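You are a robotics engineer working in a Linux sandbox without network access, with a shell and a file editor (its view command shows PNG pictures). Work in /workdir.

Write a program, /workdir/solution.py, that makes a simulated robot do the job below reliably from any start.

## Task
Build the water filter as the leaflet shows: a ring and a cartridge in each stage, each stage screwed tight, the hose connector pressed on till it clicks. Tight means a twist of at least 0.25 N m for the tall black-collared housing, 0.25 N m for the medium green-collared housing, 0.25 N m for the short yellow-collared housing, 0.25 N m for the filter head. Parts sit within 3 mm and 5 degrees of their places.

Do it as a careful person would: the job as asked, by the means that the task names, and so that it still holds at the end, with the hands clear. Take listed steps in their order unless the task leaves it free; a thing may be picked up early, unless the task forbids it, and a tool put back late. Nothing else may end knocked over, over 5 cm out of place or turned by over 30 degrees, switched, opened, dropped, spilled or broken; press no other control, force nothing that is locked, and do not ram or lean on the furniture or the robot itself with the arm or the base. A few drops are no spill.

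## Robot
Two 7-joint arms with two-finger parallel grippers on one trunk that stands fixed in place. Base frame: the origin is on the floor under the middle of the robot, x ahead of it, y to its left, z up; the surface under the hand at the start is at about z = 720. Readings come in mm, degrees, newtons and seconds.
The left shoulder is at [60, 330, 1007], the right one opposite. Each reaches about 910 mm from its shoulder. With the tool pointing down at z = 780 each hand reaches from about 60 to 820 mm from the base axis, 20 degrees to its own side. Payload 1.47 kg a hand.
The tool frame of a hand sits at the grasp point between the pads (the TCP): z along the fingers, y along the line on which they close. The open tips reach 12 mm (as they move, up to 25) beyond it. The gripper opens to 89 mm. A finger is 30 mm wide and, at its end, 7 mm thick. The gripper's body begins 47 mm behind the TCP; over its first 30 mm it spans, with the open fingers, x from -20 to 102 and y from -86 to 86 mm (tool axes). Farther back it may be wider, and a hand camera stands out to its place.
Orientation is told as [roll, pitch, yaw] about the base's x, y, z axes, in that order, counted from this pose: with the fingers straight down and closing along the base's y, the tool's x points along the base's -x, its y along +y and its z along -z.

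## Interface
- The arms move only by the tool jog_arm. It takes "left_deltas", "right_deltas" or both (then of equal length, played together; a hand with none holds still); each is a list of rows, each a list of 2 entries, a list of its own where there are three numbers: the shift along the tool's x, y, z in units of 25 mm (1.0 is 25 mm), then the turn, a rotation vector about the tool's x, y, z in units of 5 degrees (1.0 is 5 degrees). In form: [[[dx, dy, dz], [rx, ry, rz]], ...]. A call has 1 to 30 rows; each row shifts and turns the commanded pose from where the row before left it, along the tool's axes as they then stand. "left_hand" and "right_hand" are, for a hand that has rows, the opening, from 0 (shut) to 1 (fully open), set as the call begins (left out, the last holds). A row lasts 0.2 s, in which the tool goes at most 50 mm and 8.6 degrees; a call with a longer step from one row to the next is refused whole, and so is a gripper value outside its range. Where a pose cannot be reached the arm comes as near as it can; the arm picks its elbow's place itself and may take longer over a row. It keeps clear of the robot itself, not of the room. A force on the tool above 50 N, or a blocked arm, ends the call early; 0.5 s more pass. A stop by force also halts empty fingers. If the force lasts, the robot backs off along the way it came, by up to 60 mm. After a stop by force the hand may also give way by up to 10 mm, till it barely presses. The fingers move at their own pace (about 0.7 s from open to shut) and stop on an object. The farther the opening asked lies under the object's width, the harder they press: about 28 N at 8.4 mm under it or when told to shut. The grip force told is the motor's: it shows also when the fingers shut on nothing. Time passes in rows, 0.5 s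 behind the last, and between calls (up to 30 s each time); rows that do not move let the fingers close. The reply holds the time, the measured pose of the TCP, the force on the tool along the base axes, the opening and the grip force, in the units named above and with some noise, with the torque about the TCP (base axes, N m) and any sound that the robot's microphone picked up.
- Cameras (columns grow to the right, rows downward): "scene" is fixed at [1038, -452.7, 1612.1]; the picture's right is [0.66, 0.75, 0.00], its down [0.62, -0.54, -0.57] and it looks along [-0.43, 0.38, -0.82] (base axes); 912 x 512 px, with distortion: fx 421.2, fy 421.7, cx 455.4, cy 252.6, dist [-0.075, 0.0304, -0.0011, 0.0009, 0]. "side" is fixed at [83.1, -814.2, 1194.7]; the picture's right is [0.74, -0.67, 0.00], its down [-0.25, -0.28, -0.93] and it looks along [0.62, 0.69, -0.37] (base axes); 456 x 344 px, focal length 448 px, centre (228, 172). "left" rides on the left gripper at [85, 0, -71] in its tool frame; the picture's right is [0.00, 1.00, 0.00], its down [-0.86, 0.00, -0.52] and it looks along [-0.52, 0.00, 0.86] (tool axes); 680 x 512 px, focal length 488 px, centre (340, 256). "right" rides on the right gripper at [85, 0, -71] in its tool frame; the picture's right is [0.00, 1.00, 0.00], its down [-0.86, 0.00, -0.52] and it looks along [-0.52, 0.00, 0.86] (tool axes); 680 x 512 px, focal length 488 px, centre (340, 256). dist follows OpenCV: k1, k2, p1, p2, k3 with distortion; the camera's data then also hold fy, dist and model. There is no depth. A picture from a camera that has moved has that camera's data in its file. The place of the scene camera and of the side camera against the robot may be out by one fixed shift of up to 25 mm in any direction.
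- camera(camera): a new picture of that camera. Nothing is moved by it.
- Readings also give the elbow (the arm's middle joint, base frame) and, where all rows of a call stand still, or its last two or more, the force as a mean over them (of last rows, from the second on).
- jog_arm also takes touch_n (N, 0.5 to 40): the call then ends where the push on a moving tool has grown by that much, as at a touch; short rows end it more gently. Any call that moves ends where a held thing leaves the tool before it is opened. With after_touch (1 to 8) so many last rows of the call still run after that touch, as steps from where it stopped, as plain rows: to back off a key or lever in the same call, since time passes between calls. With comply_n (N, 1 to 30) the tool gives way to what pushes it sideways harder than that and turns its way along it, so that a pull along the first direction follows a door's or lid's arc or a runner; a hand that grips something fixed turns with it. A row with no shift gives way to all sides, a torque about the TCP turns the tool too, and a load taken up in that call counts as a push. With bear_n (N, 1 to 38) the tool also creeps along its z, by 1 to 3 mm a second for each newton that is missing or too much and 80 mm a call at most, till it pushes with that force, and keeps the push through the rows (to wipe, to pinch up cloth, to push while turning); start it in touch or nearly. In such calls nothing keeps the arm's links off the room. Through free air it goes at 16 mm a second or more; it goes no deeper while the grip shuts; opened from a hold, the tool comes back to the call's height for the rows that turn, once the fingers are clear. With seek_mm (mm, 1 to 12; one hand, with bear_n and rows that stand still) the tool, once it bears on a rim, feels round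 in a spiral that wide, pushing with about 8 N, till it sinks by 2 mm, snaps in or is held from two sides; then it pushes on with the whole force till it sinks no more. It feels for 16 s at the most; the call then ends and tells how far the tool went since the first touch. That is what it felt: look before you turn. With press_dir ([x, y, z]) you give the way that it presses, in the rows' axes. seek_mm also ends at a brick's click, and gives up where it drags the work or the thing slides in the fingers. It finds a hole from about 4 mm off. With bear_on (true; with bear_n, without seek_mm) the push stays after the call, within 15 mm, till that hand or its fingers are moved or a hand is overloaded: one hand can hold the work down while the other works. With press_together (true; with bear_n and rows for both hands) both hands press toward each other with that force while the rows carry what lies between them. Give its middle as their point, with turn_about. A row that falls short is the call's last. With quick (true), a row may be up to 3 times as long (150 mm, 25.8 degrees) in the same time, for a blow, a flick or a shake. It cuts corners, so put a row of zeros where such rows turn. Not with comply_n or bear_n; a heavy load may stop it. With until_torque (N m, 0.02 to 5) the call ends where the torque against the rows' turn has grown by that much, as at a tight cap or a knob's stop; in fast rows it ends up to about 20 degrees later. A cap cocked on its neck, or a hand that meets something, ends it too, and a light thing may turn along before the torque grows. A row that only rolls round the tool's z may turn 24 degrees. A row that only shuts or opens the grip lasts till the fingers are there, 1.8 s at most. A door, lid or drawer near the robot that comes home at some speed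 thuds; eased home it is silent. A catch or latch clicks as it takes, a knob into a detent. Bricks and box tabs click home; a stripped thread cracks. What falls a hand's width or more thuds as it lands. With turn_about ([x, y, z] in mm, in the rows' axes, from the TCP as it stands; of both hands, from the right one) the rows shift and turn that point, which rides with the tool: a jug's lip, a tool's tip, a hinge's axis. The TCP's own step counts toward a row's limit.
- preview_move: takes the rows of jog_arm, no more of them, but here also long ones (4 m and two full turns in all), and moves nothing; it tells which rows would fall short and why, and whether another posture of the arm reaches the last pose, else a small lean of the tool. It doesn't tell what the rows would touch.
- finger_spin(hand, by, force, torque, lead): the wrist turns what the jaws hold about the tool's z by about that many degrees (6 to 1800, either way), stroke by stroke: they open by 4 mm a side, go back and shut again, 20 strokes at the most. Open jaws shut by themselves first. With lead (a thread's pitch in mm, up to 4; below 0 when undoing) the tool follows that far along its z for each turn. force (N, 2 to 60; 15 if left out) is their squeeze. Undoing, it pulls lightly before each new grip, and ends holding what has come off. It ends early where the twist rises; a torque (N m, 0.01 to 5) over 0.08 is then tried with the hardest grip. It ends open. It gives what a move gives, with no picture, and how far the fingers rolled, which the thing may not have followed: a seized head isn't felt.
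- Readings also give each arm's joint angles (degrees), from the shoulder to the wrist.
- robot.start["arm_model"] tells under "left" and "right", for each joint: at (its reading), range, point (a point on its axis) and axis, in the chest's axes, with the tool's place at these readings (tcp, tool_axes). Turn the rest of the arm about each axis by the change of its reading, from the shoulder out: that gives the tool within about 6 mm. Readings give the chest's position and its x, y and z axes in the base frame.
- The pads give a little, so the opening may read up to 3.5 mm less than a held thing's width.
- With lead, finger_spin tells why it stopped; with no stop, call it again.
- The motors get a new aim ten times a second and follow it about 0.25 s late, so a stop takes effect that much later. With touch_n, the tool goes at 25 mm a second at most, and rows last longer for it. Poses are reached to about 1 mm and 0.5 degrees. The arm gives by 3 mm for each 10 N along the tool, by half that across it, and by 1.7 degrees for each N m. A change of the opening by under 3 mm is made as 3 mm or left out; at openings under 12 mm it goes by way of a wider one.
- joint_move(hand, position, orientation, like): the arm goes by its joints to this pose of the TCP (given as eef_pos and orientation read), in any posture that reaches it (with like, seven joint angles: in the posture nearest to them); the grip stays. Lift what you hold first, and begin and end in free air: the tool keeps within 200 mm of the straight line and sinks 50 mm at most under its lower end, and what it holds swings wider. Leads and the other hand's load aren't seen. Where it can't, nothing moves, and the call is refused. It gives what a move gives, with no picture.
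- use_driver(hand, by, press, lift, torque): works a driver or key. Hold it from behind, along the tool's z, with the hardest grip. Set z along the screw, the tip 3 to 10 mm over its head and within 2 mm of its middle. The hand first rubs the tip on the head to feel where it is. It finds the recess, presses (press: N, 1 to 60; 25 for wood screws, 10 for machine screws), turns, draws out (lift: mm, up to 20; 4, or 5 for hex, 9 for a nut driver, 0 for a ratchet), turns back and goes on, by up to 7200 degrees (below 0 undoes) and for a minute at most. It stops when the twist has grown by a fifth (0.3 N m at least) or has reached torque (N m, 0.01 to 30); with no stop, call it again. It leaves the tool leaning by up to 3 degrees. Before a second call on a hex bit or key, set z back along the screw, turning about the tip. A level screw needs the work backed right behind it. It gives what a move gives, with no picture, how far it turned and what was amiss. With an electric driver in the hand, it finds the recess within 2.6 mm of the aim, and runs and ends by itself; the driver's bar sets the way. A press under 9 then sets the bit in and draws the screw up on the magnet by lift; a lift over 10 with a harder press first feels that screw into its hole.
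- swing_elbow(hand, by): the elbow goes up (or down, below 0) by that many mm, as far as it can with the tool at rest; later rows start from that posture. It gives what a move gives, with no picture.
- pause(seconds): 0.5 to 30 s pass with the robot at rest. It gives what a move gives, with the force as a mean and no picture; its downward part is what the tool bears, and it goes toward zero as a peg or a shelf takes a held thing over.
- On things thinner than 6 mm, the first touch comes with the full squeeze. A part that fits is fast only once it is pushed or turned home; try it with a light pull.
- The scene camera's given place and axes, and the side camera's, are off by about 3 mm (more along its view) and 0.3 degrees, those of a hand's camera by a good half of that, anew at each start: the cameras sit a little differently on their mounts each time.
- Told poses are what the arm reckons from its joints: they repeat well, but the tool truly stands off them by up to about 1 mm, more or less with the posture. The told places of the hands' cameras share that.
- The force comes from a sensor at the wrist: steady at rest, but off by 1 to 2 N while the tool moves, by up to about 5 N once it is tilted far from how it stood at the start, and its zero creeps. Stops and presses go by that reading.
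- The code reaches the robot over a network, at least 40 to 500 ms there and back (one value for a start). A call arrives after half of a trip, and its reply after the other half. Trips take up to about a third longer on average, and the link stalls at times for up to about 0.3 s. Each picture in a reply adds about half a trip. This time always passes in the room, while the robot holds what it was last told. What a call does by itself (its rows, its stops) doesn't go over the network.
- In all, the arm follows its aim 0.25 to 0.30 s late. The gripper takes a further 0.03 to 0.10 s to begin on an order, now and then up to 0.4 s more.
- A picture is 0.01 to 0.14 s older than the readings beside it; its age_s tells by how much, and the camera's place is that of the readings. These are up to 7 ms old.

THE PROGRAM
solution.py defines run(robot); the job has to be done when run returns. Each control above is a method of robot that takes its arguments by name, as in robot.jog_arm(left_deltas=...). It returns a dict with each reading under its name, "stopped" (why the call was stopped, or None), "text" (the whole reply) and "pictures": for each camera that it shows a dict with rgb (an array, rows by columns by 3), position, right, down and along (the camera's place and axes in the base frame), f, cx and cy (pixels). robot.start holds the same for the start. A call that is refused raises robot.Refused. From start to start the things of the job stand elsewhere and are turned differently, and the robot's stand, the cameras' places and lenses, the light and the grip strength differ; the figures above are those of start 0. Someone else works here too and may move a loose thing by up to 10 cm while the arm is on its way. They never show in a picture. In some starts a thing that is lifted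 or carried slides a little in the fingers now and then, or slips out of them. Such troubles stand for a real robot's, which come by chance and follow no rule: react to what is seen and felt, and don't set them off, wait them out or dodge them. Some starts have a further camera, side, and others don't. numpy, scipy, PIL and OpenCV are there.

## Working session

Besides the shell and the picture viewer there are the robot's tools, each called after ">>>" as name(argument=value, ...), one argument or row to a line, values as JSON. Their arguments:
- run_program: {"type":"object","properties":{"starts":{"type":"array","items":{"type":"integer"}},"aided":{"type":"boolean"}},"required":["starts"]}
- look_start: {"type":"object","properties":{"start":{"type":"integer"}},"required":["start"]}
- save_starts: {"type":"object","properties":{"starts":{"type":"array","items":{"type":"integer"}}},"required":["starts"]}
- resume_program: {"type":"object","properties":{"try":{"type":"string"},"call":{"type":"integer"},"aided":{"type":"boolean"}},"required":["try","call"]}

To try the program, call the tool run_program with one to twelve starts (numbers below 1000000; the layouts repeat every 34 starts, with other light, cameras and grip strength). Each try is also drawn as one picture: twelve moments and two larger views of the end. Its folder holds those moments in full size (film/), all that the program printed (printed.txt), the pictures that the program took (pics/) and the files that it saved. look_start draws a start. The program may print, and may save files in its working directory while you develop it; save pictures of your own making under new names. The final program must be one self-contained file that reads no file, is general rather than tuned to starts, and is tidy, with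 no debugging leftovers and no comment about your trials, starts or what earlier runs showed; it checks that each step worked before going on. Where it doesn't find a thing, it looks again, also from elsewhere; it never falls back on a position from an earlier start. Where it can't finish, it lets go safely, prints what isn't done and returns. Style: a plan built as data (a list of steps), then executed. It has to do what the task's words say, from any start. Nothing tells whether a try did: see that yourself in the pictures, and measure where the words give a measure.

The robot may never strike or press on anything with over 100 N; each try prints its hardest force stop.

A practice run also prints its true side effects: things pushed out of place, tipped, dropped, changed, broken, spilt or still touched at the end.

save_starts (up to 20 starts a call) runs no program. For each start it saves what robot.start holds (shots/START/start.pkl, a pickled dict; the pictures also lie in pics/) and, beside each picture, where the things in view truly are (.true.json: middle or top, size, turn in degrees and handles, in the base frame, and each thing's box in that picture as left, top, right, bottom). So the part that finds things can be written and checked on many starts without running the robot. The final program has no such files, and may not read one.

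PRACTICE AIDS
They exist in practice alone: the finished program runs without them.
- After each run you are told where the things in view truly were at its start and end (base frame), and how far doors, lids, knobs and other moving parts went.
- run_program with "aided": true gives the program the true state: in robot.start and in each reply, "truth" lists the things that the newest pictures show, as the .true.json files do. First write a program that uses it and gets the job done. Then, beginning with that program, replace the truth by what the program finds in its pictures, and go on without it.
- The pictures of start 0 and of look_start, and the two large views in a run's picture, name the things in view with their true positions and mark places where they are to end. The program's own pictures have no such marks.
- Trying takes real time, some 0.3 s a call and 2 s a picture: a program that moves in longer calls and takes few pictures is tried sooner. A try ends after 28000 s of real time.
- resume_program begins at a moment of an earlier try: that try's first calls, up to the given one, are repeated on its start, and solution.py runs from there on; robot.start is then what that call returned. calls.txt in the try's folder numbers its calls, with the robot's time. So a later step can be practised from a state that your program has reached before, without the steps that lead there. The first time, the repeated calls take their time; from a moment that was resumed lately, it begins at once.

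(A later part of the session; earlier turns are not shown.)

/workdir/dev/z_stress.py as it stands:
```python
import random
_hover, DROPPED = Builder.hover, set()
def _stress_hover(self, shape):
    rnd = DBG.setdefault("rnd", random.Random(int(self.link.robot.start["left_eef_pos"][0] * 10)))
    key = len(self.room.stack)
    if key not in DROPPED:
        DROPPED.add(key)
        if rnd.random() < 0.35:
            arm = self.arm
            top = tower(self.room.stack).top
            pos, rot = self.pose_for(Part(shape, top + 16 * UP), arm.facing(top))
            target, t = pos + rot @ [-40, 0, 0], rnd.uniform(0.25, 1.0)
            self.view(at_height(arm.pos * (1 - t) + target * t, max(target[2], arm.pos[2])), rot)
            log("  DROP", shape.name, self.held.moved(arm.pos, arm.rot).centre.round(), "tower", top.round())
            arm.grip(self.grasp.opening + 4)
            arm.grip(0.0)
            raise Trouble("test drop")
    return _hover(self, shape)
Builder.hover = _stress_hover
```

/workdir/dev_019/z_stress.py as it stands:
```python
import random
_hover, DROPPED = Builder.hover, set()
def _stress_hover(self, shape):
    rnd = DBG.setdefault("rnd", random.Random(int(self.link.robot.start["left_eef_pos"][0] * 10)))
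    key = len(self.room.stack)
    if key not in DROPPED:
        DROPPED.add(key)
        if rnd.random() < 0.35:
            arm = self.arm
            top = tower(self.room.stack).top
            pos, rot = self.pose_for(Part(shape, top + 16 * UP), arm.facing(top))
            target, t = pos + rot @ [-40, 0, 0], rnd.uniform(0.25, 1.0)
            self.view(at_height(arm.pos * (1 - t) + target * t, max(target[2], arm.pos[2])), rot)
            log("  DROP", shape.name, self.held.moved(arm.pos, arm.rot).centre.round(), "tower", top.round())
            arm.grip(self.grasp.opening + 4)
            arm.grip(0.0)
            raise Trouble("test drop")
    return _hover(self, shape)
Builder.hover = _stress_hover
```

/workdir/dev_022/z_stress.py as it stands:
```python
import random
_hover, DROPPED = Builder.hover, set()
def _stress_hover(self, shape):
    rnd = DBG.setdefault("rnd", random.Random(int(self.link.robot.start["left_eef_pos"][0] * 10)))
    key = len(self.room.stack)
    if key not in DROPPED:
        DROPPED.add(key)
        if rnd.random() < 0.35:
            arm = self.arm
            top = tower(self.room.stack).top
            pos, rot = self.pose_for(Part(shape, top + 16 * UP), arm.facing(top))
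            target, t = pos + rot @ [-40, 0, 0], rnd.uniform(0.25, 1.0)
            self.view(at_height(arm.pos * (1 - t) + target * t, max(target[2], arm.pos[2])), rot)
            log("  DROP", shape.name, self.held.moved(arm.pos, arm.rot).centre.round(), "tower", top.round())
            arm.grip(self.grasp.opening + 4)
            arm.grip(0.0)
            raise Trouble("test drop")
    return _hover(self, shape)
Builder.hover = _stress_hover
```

View /workdir/tmp/o.png

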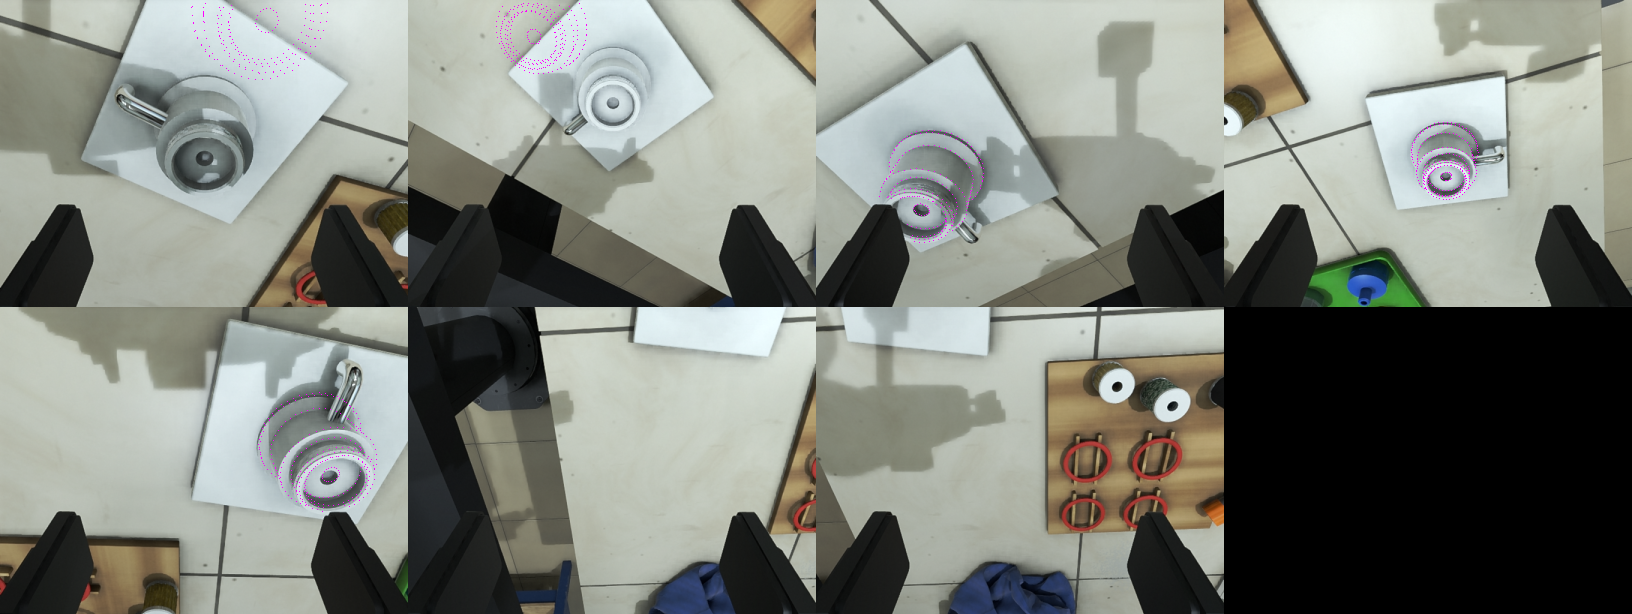

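```bash
cd /workdir && awk '/STEP put zeolite/{f=1} /STEP put medium/{f=0} f' runs/025_start57/printed.txt | cut -c1-190; echo; awk '/STEP put felt/{f=1} /STEP put short/{f=0} f' runs/025_start51/printed.txt | cut -c1-190 | head -16; echo;  awk '$1>=600 && $1<=660' runs/025_start55/printed.txt | cut -c1-190; echo; awk '$1>=250 && $1<=280' runs/025_start66/printed.txt | cut -c1-190; grep -h "grip w .* of 10.8" runs/025_*/printed.txt | awk '{print $5,$9,$NF}' | tr -d ']' | tr '\n' ';'; grep -h -E "slid|bears" runs/025_*/printed.txt | cut -c10-100
```

```text
 243  453 STEP put zeolite cartridge
 247  458   seen zeol [ 630 -173  749] t1 s0.90 err[-0.9 -0.1 -0.5] T0 0.78 0.79 moved 2.0
 247  458   grasp right top cost 0.0 lean 0 w 32 
 251  464   last zeol [ 630 -173  749] t1 s0.71 err[-0.9 -0.1 -0.5] T0 moved 0.1
 254  470   grip w 31.6 of 32.0 short 0.5 [-0.1 -0.1 -0.4]
 256  472   hold zeol [ 630 -173  777] t1 s0.65 err[-0.9  0.4  0.6] T0 exp zeol [ 631 -173  776] t1 s0.90 err[-0.4  0.   0.2] T0 d [ 0.7 -0.  -0.4] ang 0.7
 258  476   hold zeol [443 -29 878] t1 s0.68 err[ 0.4 -0.  -0.1] T1 exp zeol [443 -29 879] t0 s0.65 err[-0.4  0.1  0.5] T1 d [-0.8  0.1  0.6] ang 0.5
 258  476   track 0.86 [0.1 0.1] tall [405 -17 809] t0 s0.00 err[-0.5 -0.7  0. ] T0
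 264  486   lower [ 0.3  0.2 -0.1] F [ 0.1 -0.4 -0.6]
 270  493   seen zeol [402 -16 856] t3 s0.82 err[-3.1 -0.4  2.4] T0 0.74 0.66 moved 3.2
 270  493   track 0.81 [ 0.5 -0.2] tall [405 -17 809] t0 s0.00 err[ 0.  -0.9  0. ] T0
 270  493   seat off [-3.1  0.5  1.9]
put zeolite cartridge: the zeolite cartridge does not sit in its place
 272  496 STEP put zeolite cartridge
 276  500   seen zeol [403 -16 855] t2 s0.83 err[-1.7  0.1  1.3] T0 0.71 0.69 moved 1.8
 276  500   grasp right top cost 0.0 lean 0 w 32 
 281  506   last zeol [403 -16 855] t2 s0.57 err[-2.1  0.5  1.3] T0 moved 0.5
 284  512   grip w 31.6 of 32.0 short 0.2 [-0.3  0.1  0.1]
 286  514   hold zeol [404 -16 883] t1 s0.69 err[ 0.3 -0.2  0.5] T0 exp zeol [403 -16 883] t2 s0.83 err[-1.   0.4  1.4] T0 d [-1.5 -0.1  0.9] ang 3.1
 288  516   hold zeol [444 -30 877] t1 s0.69 err[ 0.  -0.6 -0.9] T1 exp zeol [444 -29 878] t1 s0.69 err[-0.4 -0.5 -0.5] T1 d [-0.4  0.   0.4] ang 0.4
 288  516   track 0.85 [-0.6 -0. ] tall [404 -17 809] t0 s0.00 err[-0.6 -0.9  0. ] T0
 294  526   lower [ 0.   0.3 -0.3] F [ 0.7 -0.1  0.1]
 300  533   seen zeol [403 -16 855] t2 s0.83 err[-0.9  0.6  1. ] T0 0.73 0.69 moved 1.4
 300  533   track 0.83 [0.8 0.1] tall [405 -17 809] t0 s0.00 err[ 0.1 -0.8  0. ] T0
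 300  533   seat off [-2.   0.4  0.5]
 300  533   track 0.85 [-0.8  0.1] tall [404 -17 809] t0 s0.00 err[-0.7 -0.7  0. ] T0

 445  921 STEP put felt cartridge
 449  927   seen felt [560 -25 745] t1 s0.92 err[ 0.3 -0.2 -0.2] T0 0.81 0.79 moved 2.3
 449  927   grasp right top cost 0.0 lean 0 w 32 
 453  934   last felt [561 -25 745] t1 s0.74 err[ 0.5 -0.5 -0.2] T0 moved 0.4
 456  941   grip w 21.8 of 32.0 short -0.4 [-0.1  0.5  0. ]
put felt cartridge: the fingers did not close on the felt cartridge
 459  946 STEP put felt cartridge
 463  953   seen felt [564 -32 720] t19 s0.12 err[-39.   13.1 -25.4] T0 0.12 0.10 moved 26.3
 467  960   search felt [602 -46 746] t2 s0.81 err[-0.7 -1.   0.9] T0
 471  967   seen felt [603 -46 746] t2 s0.94 err[-0.1 -0.8  0.6] T0 0.82 0.82 moved 0.7
 471  967   grasp right top cost 0.0 lean 0 w 32 
 476  974   last felt [603 -46 746] t2 s0.78 err[ 0.1 -0.8  0.6] T0 moved 0.2
 479  982   grip w 31.6 of 32.0 short 0.6 [-0.4  0.1  0.1]
 481  984   hold felt [603 -46 773] t1 s0.75 err[ 0.2 -0.7  1. ] T0 exp felt [604 -46 773] t1 s0.94 err[ 0.6 -1.3  0.8] T0 d [ 0.7  0.3 -0.2] ang 0.5
 483  988   hold felt [436  64 919] t0 s0.74 err[ 0.2 -0.8  0.4] T1 exp felt [435  65 924] t0 s0.75 err[-0.6 -0.4  5. ] T1 d [-1.  -0.3  4.6] ang 0.4
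 483  988   track 0.79 [ 0. -0.] medi [396  71 862] t0 s0.00 err[-0.8 -0.4  0.5] T0

 608 1317   seen shor [449 -36 908] t1 s0.90 err[-0.4  0.4 -0.5] T0 0.86 0.87 moved 0.9
 608 1317   screwed twist 0.58 [-0.8 -0.8 -0.5] [('filt', 146.0), ('tall', 76.0), ('medi', 136.0), ('shor', -147.0)]
 608 1317 STEP lay ring
 609 1323   park [10.8 -1.  -8.7  0.5 -4.9  0.3  5.2]
 613 1329   seen ring [ 692 -326  738] t2 s0.84 err[-0.7  0.9 -1.1] T0 0.85 0.84 moved 6.7
 613 1329   grasp right top cost 1.5 lean 0 w 11 
 618 1338   last ring [ 692 -326  738] t2 s0.74 err[-0.5  0.6 -1.1] T0 moved 0.4
 622 1348   grip w 9.9 of 10.8 short 0.2 [-0.9  0.4  6.6]
 624 1350   hold ring [ 693 -324  763] t1 s0.75 err[-0.5  0.8 -1. ] T0 exp ring [ 692 -326  763] t1 s0.84 err[-1.4 -1.  -1. ] T0 d [0.7 1.9 0.1] ang 1.9
 626 1355   hold ring [486 -49 951] t1 s0.74 err[-0.8 -0.3 -0.5] T1 exp ring [486 -49 950] t1 s0.75 err[-0.8 -0.4 -0.5] T1 d [ 0.1  0.1 -0. ] ang 0.4
 626 1355   track 0.90 [-1.3 -0.6] shor [448 -36 908] t0 s0.00 err[-1.2  0.3  0. ] T0
 627 1358    ! jog_arm {'stopped': 'stopped in row 6 (right hand): the held thing left the tool; the commanded pose is now the measured one'}
 633 1366   seen ring [448 -36 920] t2 s0.98 err[-0.7 -0.3 -1.5] T0 0.83 0.78 moved 2.2
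 633 1366   track 0.91 [ 0.3 -0.2] shor [448 -36 908] t0 s0.00 err[-0.9  0.2  0. ] T0
 633 1366   seat off [ 0.2 -0.5 -2. ]
 633 1366   track 0.90 [-0.1 -0.2] shor [448 -36 908] t0 s0.00 err[-1.  0.  0.] T0
 633 1366 STEP lay ring
 633 1366 STEP put mesh cartridge
 637 1374   seen mesh [ 759 -247  739] t1 s1.00 err[-1.5  0.6 -0.5] T0 0.88 0.87 moved 6.0
 637 1374   grasp right top cost 0.2 lean 0 w 32 
 642 1384   last mesh [ 760 -247  739] t1 s0.81 err[-1.3  1.2 -0.5] T0 moved 0.7
 645 1392   grip w 31.6 of 32.0 short -0.2 [0.8 0.9 0. ]
 647 1394   hold mesh [ 760 -248  766] t1 s0.80 err[-0.2 -0.  -1.2] T0 exp mesh [ 759 -248  766] t1 s1.00 err[-0.5  0.4 -0.6] T0 d [-0.6  0.   0.6] ang 0.1
 649 1399   hold mesh [484 -51 959] t1 s0.72 err[-0.6 -0.2 -0. ] T1 exp mesh [484 -51 959] t0 s0.80 err[-0.8 -0.5 -0.3] T1 d [-0.1  0.3 -0.3] ang 1.0
 649 1399   track 0.85 [-0.1  0.2] shor [448 -36 908] t0 s0.00 err[-1.1  0.2  0. ] T0
 655 1411   lower [ 0.1 -0.3 -0.8] F [1.3 0.8 0. ]

 250  472   seen ring [ 557 -241  738] t0 s0.90 err[-1.1  0.9 -0.6] T0 0.81 0.81 moved 3.7
 250  472   grasp right top cost 1.5 lean 0 w 11 
 255  480   last ring [ 557 -241  738] t0 s0.70 err[-1.   0.6 -0.6] T0 moved 0.3
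 259  488   grip w 10.0 of 10.8 short 0.6 [-0.9  2.1  5.9]
 260  490    ! jog_arm {'stopped': 'stopped in row 6 (right hand): the held thing left the tool; the commanded pose is now the measured one'}
 266  498   search ring [ 557 -240  740] t1 s0.75 err[-1.3  0.7  0.5] T0
 266  498 STEP lay ring
 270  503   seen ring [ 557 -240  739] t0 s0.89 err[-1.   0.8 -0.1] T0 0.81 0.78 moved 0.7
 270  503   grasp right top cost 1.4 lean 0 w 11 
 275  510   last ring [ 557 -240  739] t0 s0.72 err[-1.   0.7 -0.1] T0 moved 0.2
 279  519   grip w 10.8 of 10.8 short 0.2 [0.7 1.6 4.3]
10.8 -0.0 4.9;9.7 0.1 5.7;10.4 -0.1 4.9;10.1 0.2 6.4;10.9 0.4 6.3;10.4 0.3 6.9;9.5 0.6 7.3;10.4 0.4 ;10.1 -0.3 3.5;10.8 -0.6 5.1;10.8 -0.0 4.7;10.1 -0.3 ;10.9 0.1 5.6;9.9 0.4 ;10.9 0.7 5.5;9.9 0.3 5.7;10.8 -1.6 ;10.8 -1.5 4.7;9.4 -1.4 4.4;10.8 -1.6 ;9.9 -0.4 5.9;9.9 -0.4 6.7;9.9 -0.4 4.7;9.9 0.2 6.6;10.5 -1.4 3.3;10.9 -0.8 4.5;10.1 -0.2 6.8;10.1 0.2 7.3;10.0 -1.6 3.8;10.0 -1.7 2.3;10.0 -1.6 3.2;10.0 -1.3 2.8;10.8 0.3 5.5;10.1 -0.1 4.7;10.8 -0.2 3.7;10.1 0.1 6.4;10.9 0.1 5.3;9.9 -0.1 4.2;10.9 -0.3 4.1;9.9 -0.9 4.9;10.8 0.2 5.2;10.0 0.6 5.9;10.8 0.2 4.3;10.8 0.6 3.9;10.0 0.3 3.8;   bears [ 0.3 -0.7 -8.6] [-2.4 -0.1 -0. ]
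   slid [-269.5    0.7    0. ] [397.6  36.6 798.7] [ 3.3 -0.2 -6.3] [-0.1 -0.1  0.1] [  9.3
   bears [-0.8  0.5 -7.7] [-2.1  0.  -0.1]
   slid [-266.1   -0.1    0. ] [394.1  16.5 797.9] [ 2.9  1.1 -4.8] [-0.   0.1 -0. ] [  8.1
   bears [-1.1  0.7 -8.7] [ 0.5 -0.2  0.2]
   slid [-216.3    0.1    0. ] [445.5 179.4 798.1] [ 2.   0.4 -5.6] [-0.1  0.3 -0.1] [ -8. 
   bears [-3.2  2.2 -8.7] [0.4 4.1 1.8]
   slid [   0.  -109.8    0. ] [446.   74.5 799.1] [-0.6  4.1 -4.3] [-0.   0.  -0.1] [ -4.7
   bears [ 1.8  0.  -8.2] [0.2 0.4 0.2]
   slid [-252.7    0.4    0. ] [395.6 115.1 799.3] [  0.    0.  -18.2] [-0.  0. -0.] [ -2.9
   bears [ -0.3  -0.9 -10. ] [-0.9  0.9  0.5]
   slid [  3.5 -45.1   0. ] [400.6  71.8 797.5] [  0.5   1.  -11.2] [-0. -0. -0.] [ -3.1  1
   bears [ 0.1  0.3 -9. ] [0.4 0.2 0.3]
   slid [-250.5    0.4    0. ] [472.3 -39.8 807. ] [-0.6  0.   0. ] [0. 0. 0.] [ 34.   19.2
oot: the foot does not slide along
   bears [-0.2  0.1 -9.6] [-0.6  0.5 -0. ]
   slid [-101.     1.3    0. ] [391.1 -37.7 801.9] [ 6.4 -0.3 -6.6] [-0.  -0.   0.1] [ 36.2
   bears [ -0.2  -1.  -10.4] [ 0.8 -2.6  0.2]
   slid [-5.2 18.8  0. ] [383.1 -25.8 797.5] [ 1.4 -4.4 -3.1] [0.1 0.1 0.1] [ 44.2  11.6  -
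   bears [ -1.8  -0.3 -11.3] [-3.2 -0.8 -1. ]
   slid [-235.5    0.2    0. ] [448.9 -32.5 797.6] [  2.4   0.1 -12.4] [-0.  -0.  -0.1] [ 3
   bears [ 0.   0.  -8.8] [-0.6 -0.   1.2]
   slid [-230.7    0.4    0. ] [406.8 -17.8 802.9] [ 6.1 -0.5 -7.8] [ 0.  -0.2 -0. ] [ 38.4
   bears [ 0.5 -0.1 -9. ] [-1.2 -0.3  0.4]
   slid [-239.9   -0.     0. ] [404.5 -21.5 802.9] [ 6.4  0.4 -5.8] [-0.1 -0.2 -0. ] [ 38.3
   bears [ -0.3  -0.4 -10.5] [ 0.6 -0.2  0.9]
   slid [-219.2    0.7    0. ] [397.   62.2 798.6] [ 2.3 -1.  -5.5] [-0.1  0.  -0.1] [  5.2
   bears [  0.2   0.1 -10.1] [-1.4  0.  -0.5]
   slid [-252.     0.6    0. ] [454.2 133.8 798.5] [ 2.   1.1 -4.2] [-0.  -0.1 -0. ] [ -5.5
   bears [  0.1  -1.  -10.3] [0.5 2.8 0.2]
   slid [ -2.2 -63.2   0. ] [449.   75.3 796.6] [-0.9  4.  -4.4] [ 0.  -0.   0.1] [-11.8  2
   bears [ 0.5  0.3 -9.3] [ 0.1 -0.1 -0.2]
   slid [-236.8    0.2    0. ] [454.2 175.  800.5] [ -0.4   0.1 -17.6] [-0.1 -0.1  0. ] [ -
   bears [-0.5 -0.2 -9.8] [0.7 1.6 0.6]
   slid [  -2.1 -105.4    0. ] [451.4  75.3 796.7] [-0.5  4.8 -4.2] [-0.3  0.1 -0.1] [ -6.4
   bears [ -0.6   0.2 -10.4] [-2.4  0.3  0.3]
   slid [-175.    -0.2    0. ] [392.6  46.9 798.3] [ 2.9  0.7 -5.8] [ 0.  -0.2  0. ] [  8.1
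   bears [ 0.2 -0.7 -8.4] [-0.1  2.1  0.4]
   slid [ 1.6 22.9  0. ] [393.7  69.7 798.1] [-0.2 -5.1 -1.6] [ 0.1 -0.   0.1] [-10.6  12.6
```

```bash
cd /workdir; wc -l dev/*.py; cat build.py
```

```text
    76 dev/a_base.py
   207 dev/b_parts.py
   348 dev/c_vision.py
   246 dev/d_arm.py
    12 dev/dbg.py
    18 dev/e1.py
    41 dev/e2.py
    45 dev/e3.py
    44 dev/e4.py
    23 dev/e5.py
    36 dev/e6.py
    35 dev/e7.py
   320 dev/e_room.py
   379 dev/f_hands.py
   338 dev/g_plan.py
    42 dev/lib0.py
    17 dev/x1.py
    46 dev/z_dbg.py
    19 dev/z_stress.py
  2292 total
import glob,sys
final='final' in sys.argv
src=''.join(open(f).read() for f in sorted(glob.glob('/workdir/dev/[a-g]_*.py')))
if final: src=''.join(l for l in src.splitlines(True) if not l.rstrip().endswith('# DBG'))
else: src+=open('/workdir/dev/z_dbg.py').read()
if 'stress' in sys.argv: src+=open('/workdir/dev/z_stress.py').read()
compile(src,'s','exec'); open('/workdir/solution.py','w').write(src); print(len(src.splitlines()),'lines')
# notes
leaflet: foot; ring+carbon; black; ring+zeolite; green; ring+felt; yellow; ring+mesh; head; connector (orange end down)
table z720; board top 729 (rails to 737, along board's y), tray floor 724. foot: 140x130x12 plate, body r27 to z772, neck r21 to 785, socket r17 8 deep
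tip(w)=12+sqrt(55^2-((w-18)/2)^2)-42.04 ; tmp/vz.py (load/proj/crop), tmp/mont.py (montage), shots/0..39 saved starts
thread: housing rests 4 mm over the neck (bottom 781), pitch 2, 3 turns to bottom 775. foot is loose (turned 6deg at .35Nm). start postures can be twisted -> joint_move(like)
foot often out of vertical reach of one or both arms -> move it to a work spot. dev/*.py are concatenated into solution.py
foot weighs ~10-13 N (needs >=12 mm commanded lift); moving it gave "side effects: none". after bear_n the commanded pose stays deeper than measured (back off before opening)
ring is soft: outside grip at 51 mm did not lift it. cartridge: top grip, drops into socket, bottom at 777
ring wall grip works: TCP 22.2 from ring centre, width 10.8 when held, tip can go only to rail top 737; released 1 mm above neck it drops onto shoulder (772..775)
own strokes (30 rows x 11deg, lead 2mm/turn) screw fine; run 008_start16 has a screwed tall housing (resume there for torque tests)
housing wall is a 12-gon (52.8 flats, 54.5 corners). torque readings chatter +-0.3 near seat -> average many. seat stiffens over ~10deg (1080..1089deg from engagement); .75Nm no crack; foot slips ~.35-.6Nm unless pressed
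wall grip (flats or corners) chatters and can kick; NECK grip (42.4) + pressing down 8mm(12N) is quiet (sd .01)
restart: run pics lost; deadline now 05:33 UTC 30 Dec
024: slide along closing axis + bear 9N works 5/5 (across the pads it rolls out)
025 (aided): 11/12 built; 65 failed at foot
```

```bash
cd /workdir; cat dev/a_base.py dev/b_parts.py
```

```text
"""Builds the water filter of the leaflet with two arms and their hand cameras.

Lengths are in mm, angles in degrees, forces in N and torques in N m.
"""
from contextlib import contextmanager
from dataclasses import dataclass, field, replace
from functools import cached_property, lru_cache
from itertools import product

import cv2
import numpy as np
from scipy.ndimage import maximum_filter
from scipy.optimize import linear_sum_assignment
from scipy.spatial.transform import Rotation

# ---------------------------------------------------------------- geometry

UP = np.array([0.0, 0.0, 1.0])
FINGERS_DOWN = np.diag([-1.0, 1.0, -1.0])
TABLE = 720.0


class Trouble(Exception):
    """A step did not work out."""


def unit(v):
    v = np.asarray(v, float)
    return v / np.maximum(np.linalg.norm(v, axis=-1, keepdims=True), 1e-9)


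def length(v):
    return float(np.linalg.norm(v))


def turn(axis, degrees):
    return Rotation.from_rotvec(unit(axis) * degrees, degrees=True).as_matrix()


def rotvec(matrix):
    return Rotation.from_matrix(matrix).as_rotvec(degrees=True)


def angle(a, b):
    return float(np.degrees(np.arccos(np.clip(unit(a) @ unit(b), -1, 1))))


def across(axis):
    """Two unit vectors at right angles to the axis and to each other."""
    u = unit(np.cross([0.0, 1.0, 0.0] if abs(axis[2]) > 0.7 else UP, axis))
    return u, np.cross(axis, u)


def swing(a, b):
    """The shortest rotation that takes direction a to direction b."""
    axis = np.cross(a, b)
    return turn(axis if length(axis) > 1e-6 else across(a)[0], angle(a, b))


def heading(degrees):
    return np.array([np.cos(np.radians(degrees)), np.sin(np.radians(degrees)), 0.0])


def bearing(v):
    return float(np.degrees(np.arctan2(v[1], v[0])))


def at_height(point, z):
    return np.array([point[0], point[1], z], float)


def downward(yaw):
    """Tool axes with the fingers straight down; the camera looks toward heading(yaw)."""
    return turn(UP, yaw) @ FINGERS_DOWN


# ------------------------------------------------------------------- parts


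@dataclass(frozen=True, eq=False)
class Shape:
    """A solid of revolution.

    tubes: (bottom, top, bore radius, radius, colour) of each section.
    edges: (radius, height) of each circular edge.
    hold: the height of the finger tips and their opening when it is held from above.
    """

    name: str
    tubes: tuple
    edges: tuple = ()
    hold: tuple = ()

    @cached_property
    def sizes(self):
        return np.array([tube[:4] for tube in self.tubes], float)

    @property
    def height(self):
        return self.sizes[:, 1].max()

    @property
    def radius(self):
        return self.sizes[:, 3].max()

    @property
    def colour(self):
        """The colour that tells it from its surroundings."""
        return next((tube[4] for tube in self.tubes if tube[4] != "white"), "white")

    @cached_property
    def rims(self):
        """Points on the circular edges."""
        return np.vstack([circle(r, z, int(9 * np.sqrt(r))) for r, z in self.edges])

    @cached_property
    def skin(self):
        """Points on the faces, with the normal and the colour at each."""
        points, normals, colours = [], [], []
        for bottom, top, bore, radius, colour in self.tubes:
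            heights = np.arange(bottom + 3, top - 2, 8) if self.height > 5 else [self.height / 2]
            spots = [(radius, z, 0) for z in heights]
            if radius - bore > 3.5:
                spots += [((bore + radius) / 2, bottom, -1), ((bore + radius) / 2, top, 1)]
            for r, z, facing in spots:
                points.append(circle(r, z, 14))
                normals.append(circle(1 - abs(facing), facing, 14))
                colours += [colour] * 14
        return np.vstack(points), np.vstack(normals), np.array(colours)

    @cached_property
    def hull(self):
        """Points all over its outside."""
        return np.vstack([circle(radius, z, 24) for bottom, top, _, radius in self.sizes
                          for z in np.linspace(bottom, top, 2 + int((top - bottom) / 12))])

    def outline(self, eye):
        """Points on the edges and the silhouette as seen from the eye, with their directions."""
        points, directions = [self.rims], [unit(np.cross(UP, self.rims))]
        distance = np.hypot(*eye[:2])
        for bottom, top, _, radius, _ in self.tubes:
            heights = np.arange(bottom + 2, top - 1, 3)
            for side in (-1, 1) if distance > radius else ():
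                toward = bearing(eye) + side * np.degrees(np.arccos(radius / distance))
                points.append(radius * heading(toward) + np.outer(heights, UP))
                directions.append(np.outer(np.ones_like(heights), UP))
        return np.vstack(points), np.vstack(directions)

    def hides(self, points, eye):
        """Which of the points this solid hides from the eye."""
        solid = self.sizes + [0.6, -0.6, 0.6, -0.6]
        rays = eye - points + 1e-6
        ends = (solid[:, :2] - points[:, 2, None, None]) / rays[:, 2, None, None]
        enter, leave = np.clip(ends.min(2), 0, 1), np.clip(ends.max(2), 0, 1)
        a, b, c = ((u[:, :2] * v[:, :2]).sum(1)[:, None]
                   for u, v in ((rays, rays), (rays, points), (points, points)))
        squares = [(a * t + 2 * b) * t + c for t in (np.clip(-b / a, enter, leave), enter, leave)]
        return ((leave > enter) & (squares[0] < solid[:, 3] ** 2)
                & (np.maximum(*squares[1:]) > solid[:, 2] ** 2)).any(1)

    def topped(self, other, height):
        """This solid with another one set on its axis."""
        tubes = tuple((low + height, high + height, *rest) for low, high, *rest in other.tubes)
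        edges = tuple((r, z + height) for r, z in other.edges)
        return replace(self, tubes=self.tubes + tubes, edges=self.edges + edges)


@dataclass(frozen=True, eq=False)
class Part:
    """A shape at a place: the middle of its bottom and the direction to its top."""

    shape: Shape
    base: np.ndarray
    axis: np.ndarray = field(default_factory=UP.copy)
    score: float = 0.0

    @cached_property
    def frame(self):
        return np.column_stack([*across(self.axis), self.axis])

    def at(self, height):
        return self.base + height * self.axis

    @property
    def centre(self):
        return self.at(self.shape.height / 2)

    @property
    def top(self):
        return self.at(self.shape.height)

    @property
    def tilt(self):
        return angle(self.axis, UP)

    @property
    def lying(self):
        return 45 < self.tilt < 135

    @property
    def lowest(self):
        return self.outside(self.shape.hull)[:, 2].min() if self.tilt > 5 else self.base[2]

    def inside(self, points):
        return (points - self.base) @ self.frame

    def outside(self, points):
        return points @ self.frame.T + self.base

    def gap(self, points):
        """How far the nearest of the points is from this part; below zero inside it."""
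        local, sizes = self.inside(points), self.shape.sizes
        out = np.hypot(local[:, :1], local[:, 1:2]) - sizes[:, 3]
        off = np.maximum(sizes[:, 0] - local[:, 2:], local[:, 2:] - sizes[:, 1])
        return np.where((out > 0) & (off > 0), np.hypot(out, off), np.maximum(out, off)).min()

    def moved(self, pos, rot):
        """This part, given in a frame with that pose, in the outer frame."""
        return replace(self, base=pos + rot @ self.base, axis=rot @ self.axis)

    def seen_from(self, pos, rot):
        return self.moved(-rot.T @ pos, rot.T)


def resting(shape, axis, floor):
    """A part over the origin with its lowest point at the floor's height."""
    part = Part(shape, -axis * shape.height / 2, axis)
    return replace(part, base=part.base + UP * (floor - part.lowest))


def circle(radius, height, count):
    angles = np.linspace(0, 2 * np.pi, count, endpoint=False)
    return np.column_stack([radius * np.cos(angles), radius * np.sin(angles), np.full(count, height)])


def neck(top):
    """The tubes and edges of a threaded neck with its socket."""
    return (((top - 13, top - 8, 4.8, 21.2, "white"), (top - 8, top, 16.6, 21.2, "white")),
            ((17.4, top + 0.1), (20.2, top + 0.1), (21.2, top - 2), (16.6, top - 1.1),
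             (16.6, top - 8), (4.8, top - 8), (21.2, top - 13), (27.5, top - 13)))


def housing(name, height, colour):
    tubes, edges = neck(height)
    return Shape(name, ((0, 14, 21.3, 27, colour), (14, height - 16.6, 24, 26.8, "clear"),
                        (height - 16.6, height - 13, 4.8, 27.5, "white"), *tubes),
                 ((21.3, 0), (27, 0), (26.7, 14), (27.5, height - 16.6), *edges),
                 (height - 11.8, 42.4))


def cartridge(name, height, colour):
    return Shape(name, ((0, 4, 4.8, 16, "white"), (4, height - 4, 4.8, 15.7, colour),
                        (height - 4, height, 4.8, 16, "white")),
                 tuple((r, z) for r, inset in ((4.8, 0), (15.9, 0.9), (15.9, 4))
                       for z in (inset, height - inset)),
                 (height - 10.5, 32.0))


FOOT = Shape("foot", ((13, 14, 36, 64, "plate"), (14, 18, 0, 34, "white"),
                      (24, 52, 0, 27.5, "white"), *neck(65)[0]),
             ((34, 14), (34, 18), (27.5, 24), *neck(65)[1]), (54.5, 42.4))
TALL = housing("tall housing", 67, "black")
MEDIUM = housing("medium housing", 59, "green")
SHORT = housing("short housing", 51, "yellow")
CARBON = cartridge("carbon cartridge", 48, "black")
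ZEOLITE = cartridge("zeolite cartridge", 40, "moss")
FELT = cartridge("felt cartridge", 32, "ochre")
MESH = cartridge("mesh cartridge", 20, "steel")
RING = Shape("ring", ((0, 4, 22, 27.3, "red"),),
             ((22, 1.2), (27.3, 1.2), (22, 3), (27.3, 3)), (0.0, 10.8))
HEAD = Shape("head", ((0, 14, 21.3, 27, "blue"), (14, 24, 0, 26.6, "blue"), (28, 46, 4.3, 8, "blue")),
             ((21.3, 0), (27, 0), (26.6, 24), (8, 29), (8, 44.4), (4.3, 46)), (14.8, 53.2))
CONNECTOR = Shape("connector", ((0, 20, 8, 13.7, "orange"), (20, 33, 0, 12.5, "grey"),
                                (33, 46, 4.5, 7, "grey")),
                  ((8, 0), (13.8, 0), (13.5, 20.2), (12.5, 32), (7, 34), (7, 46), (4.5, 46)),
                  (35.0, 14.0))
# Depths below the top of a neck: its shoulder, its socket's floor, a collar put on, and screwed home.
SHOULDER, SOCKET, THREAD_START, THREAD_END = 13.0, 8.0, 3.5, 9.5
PITCH = 2.0
HOUSINGS, CARTRIDGES = (TALL, MEDIUM, SHORT), (CARBON, ZEOLITE, FELT, MESH)
KIT = (FOOT, *HOUSINGS, HEAD, CONNECTOR, *CARTRIDGES, *[RING] * 4)
```

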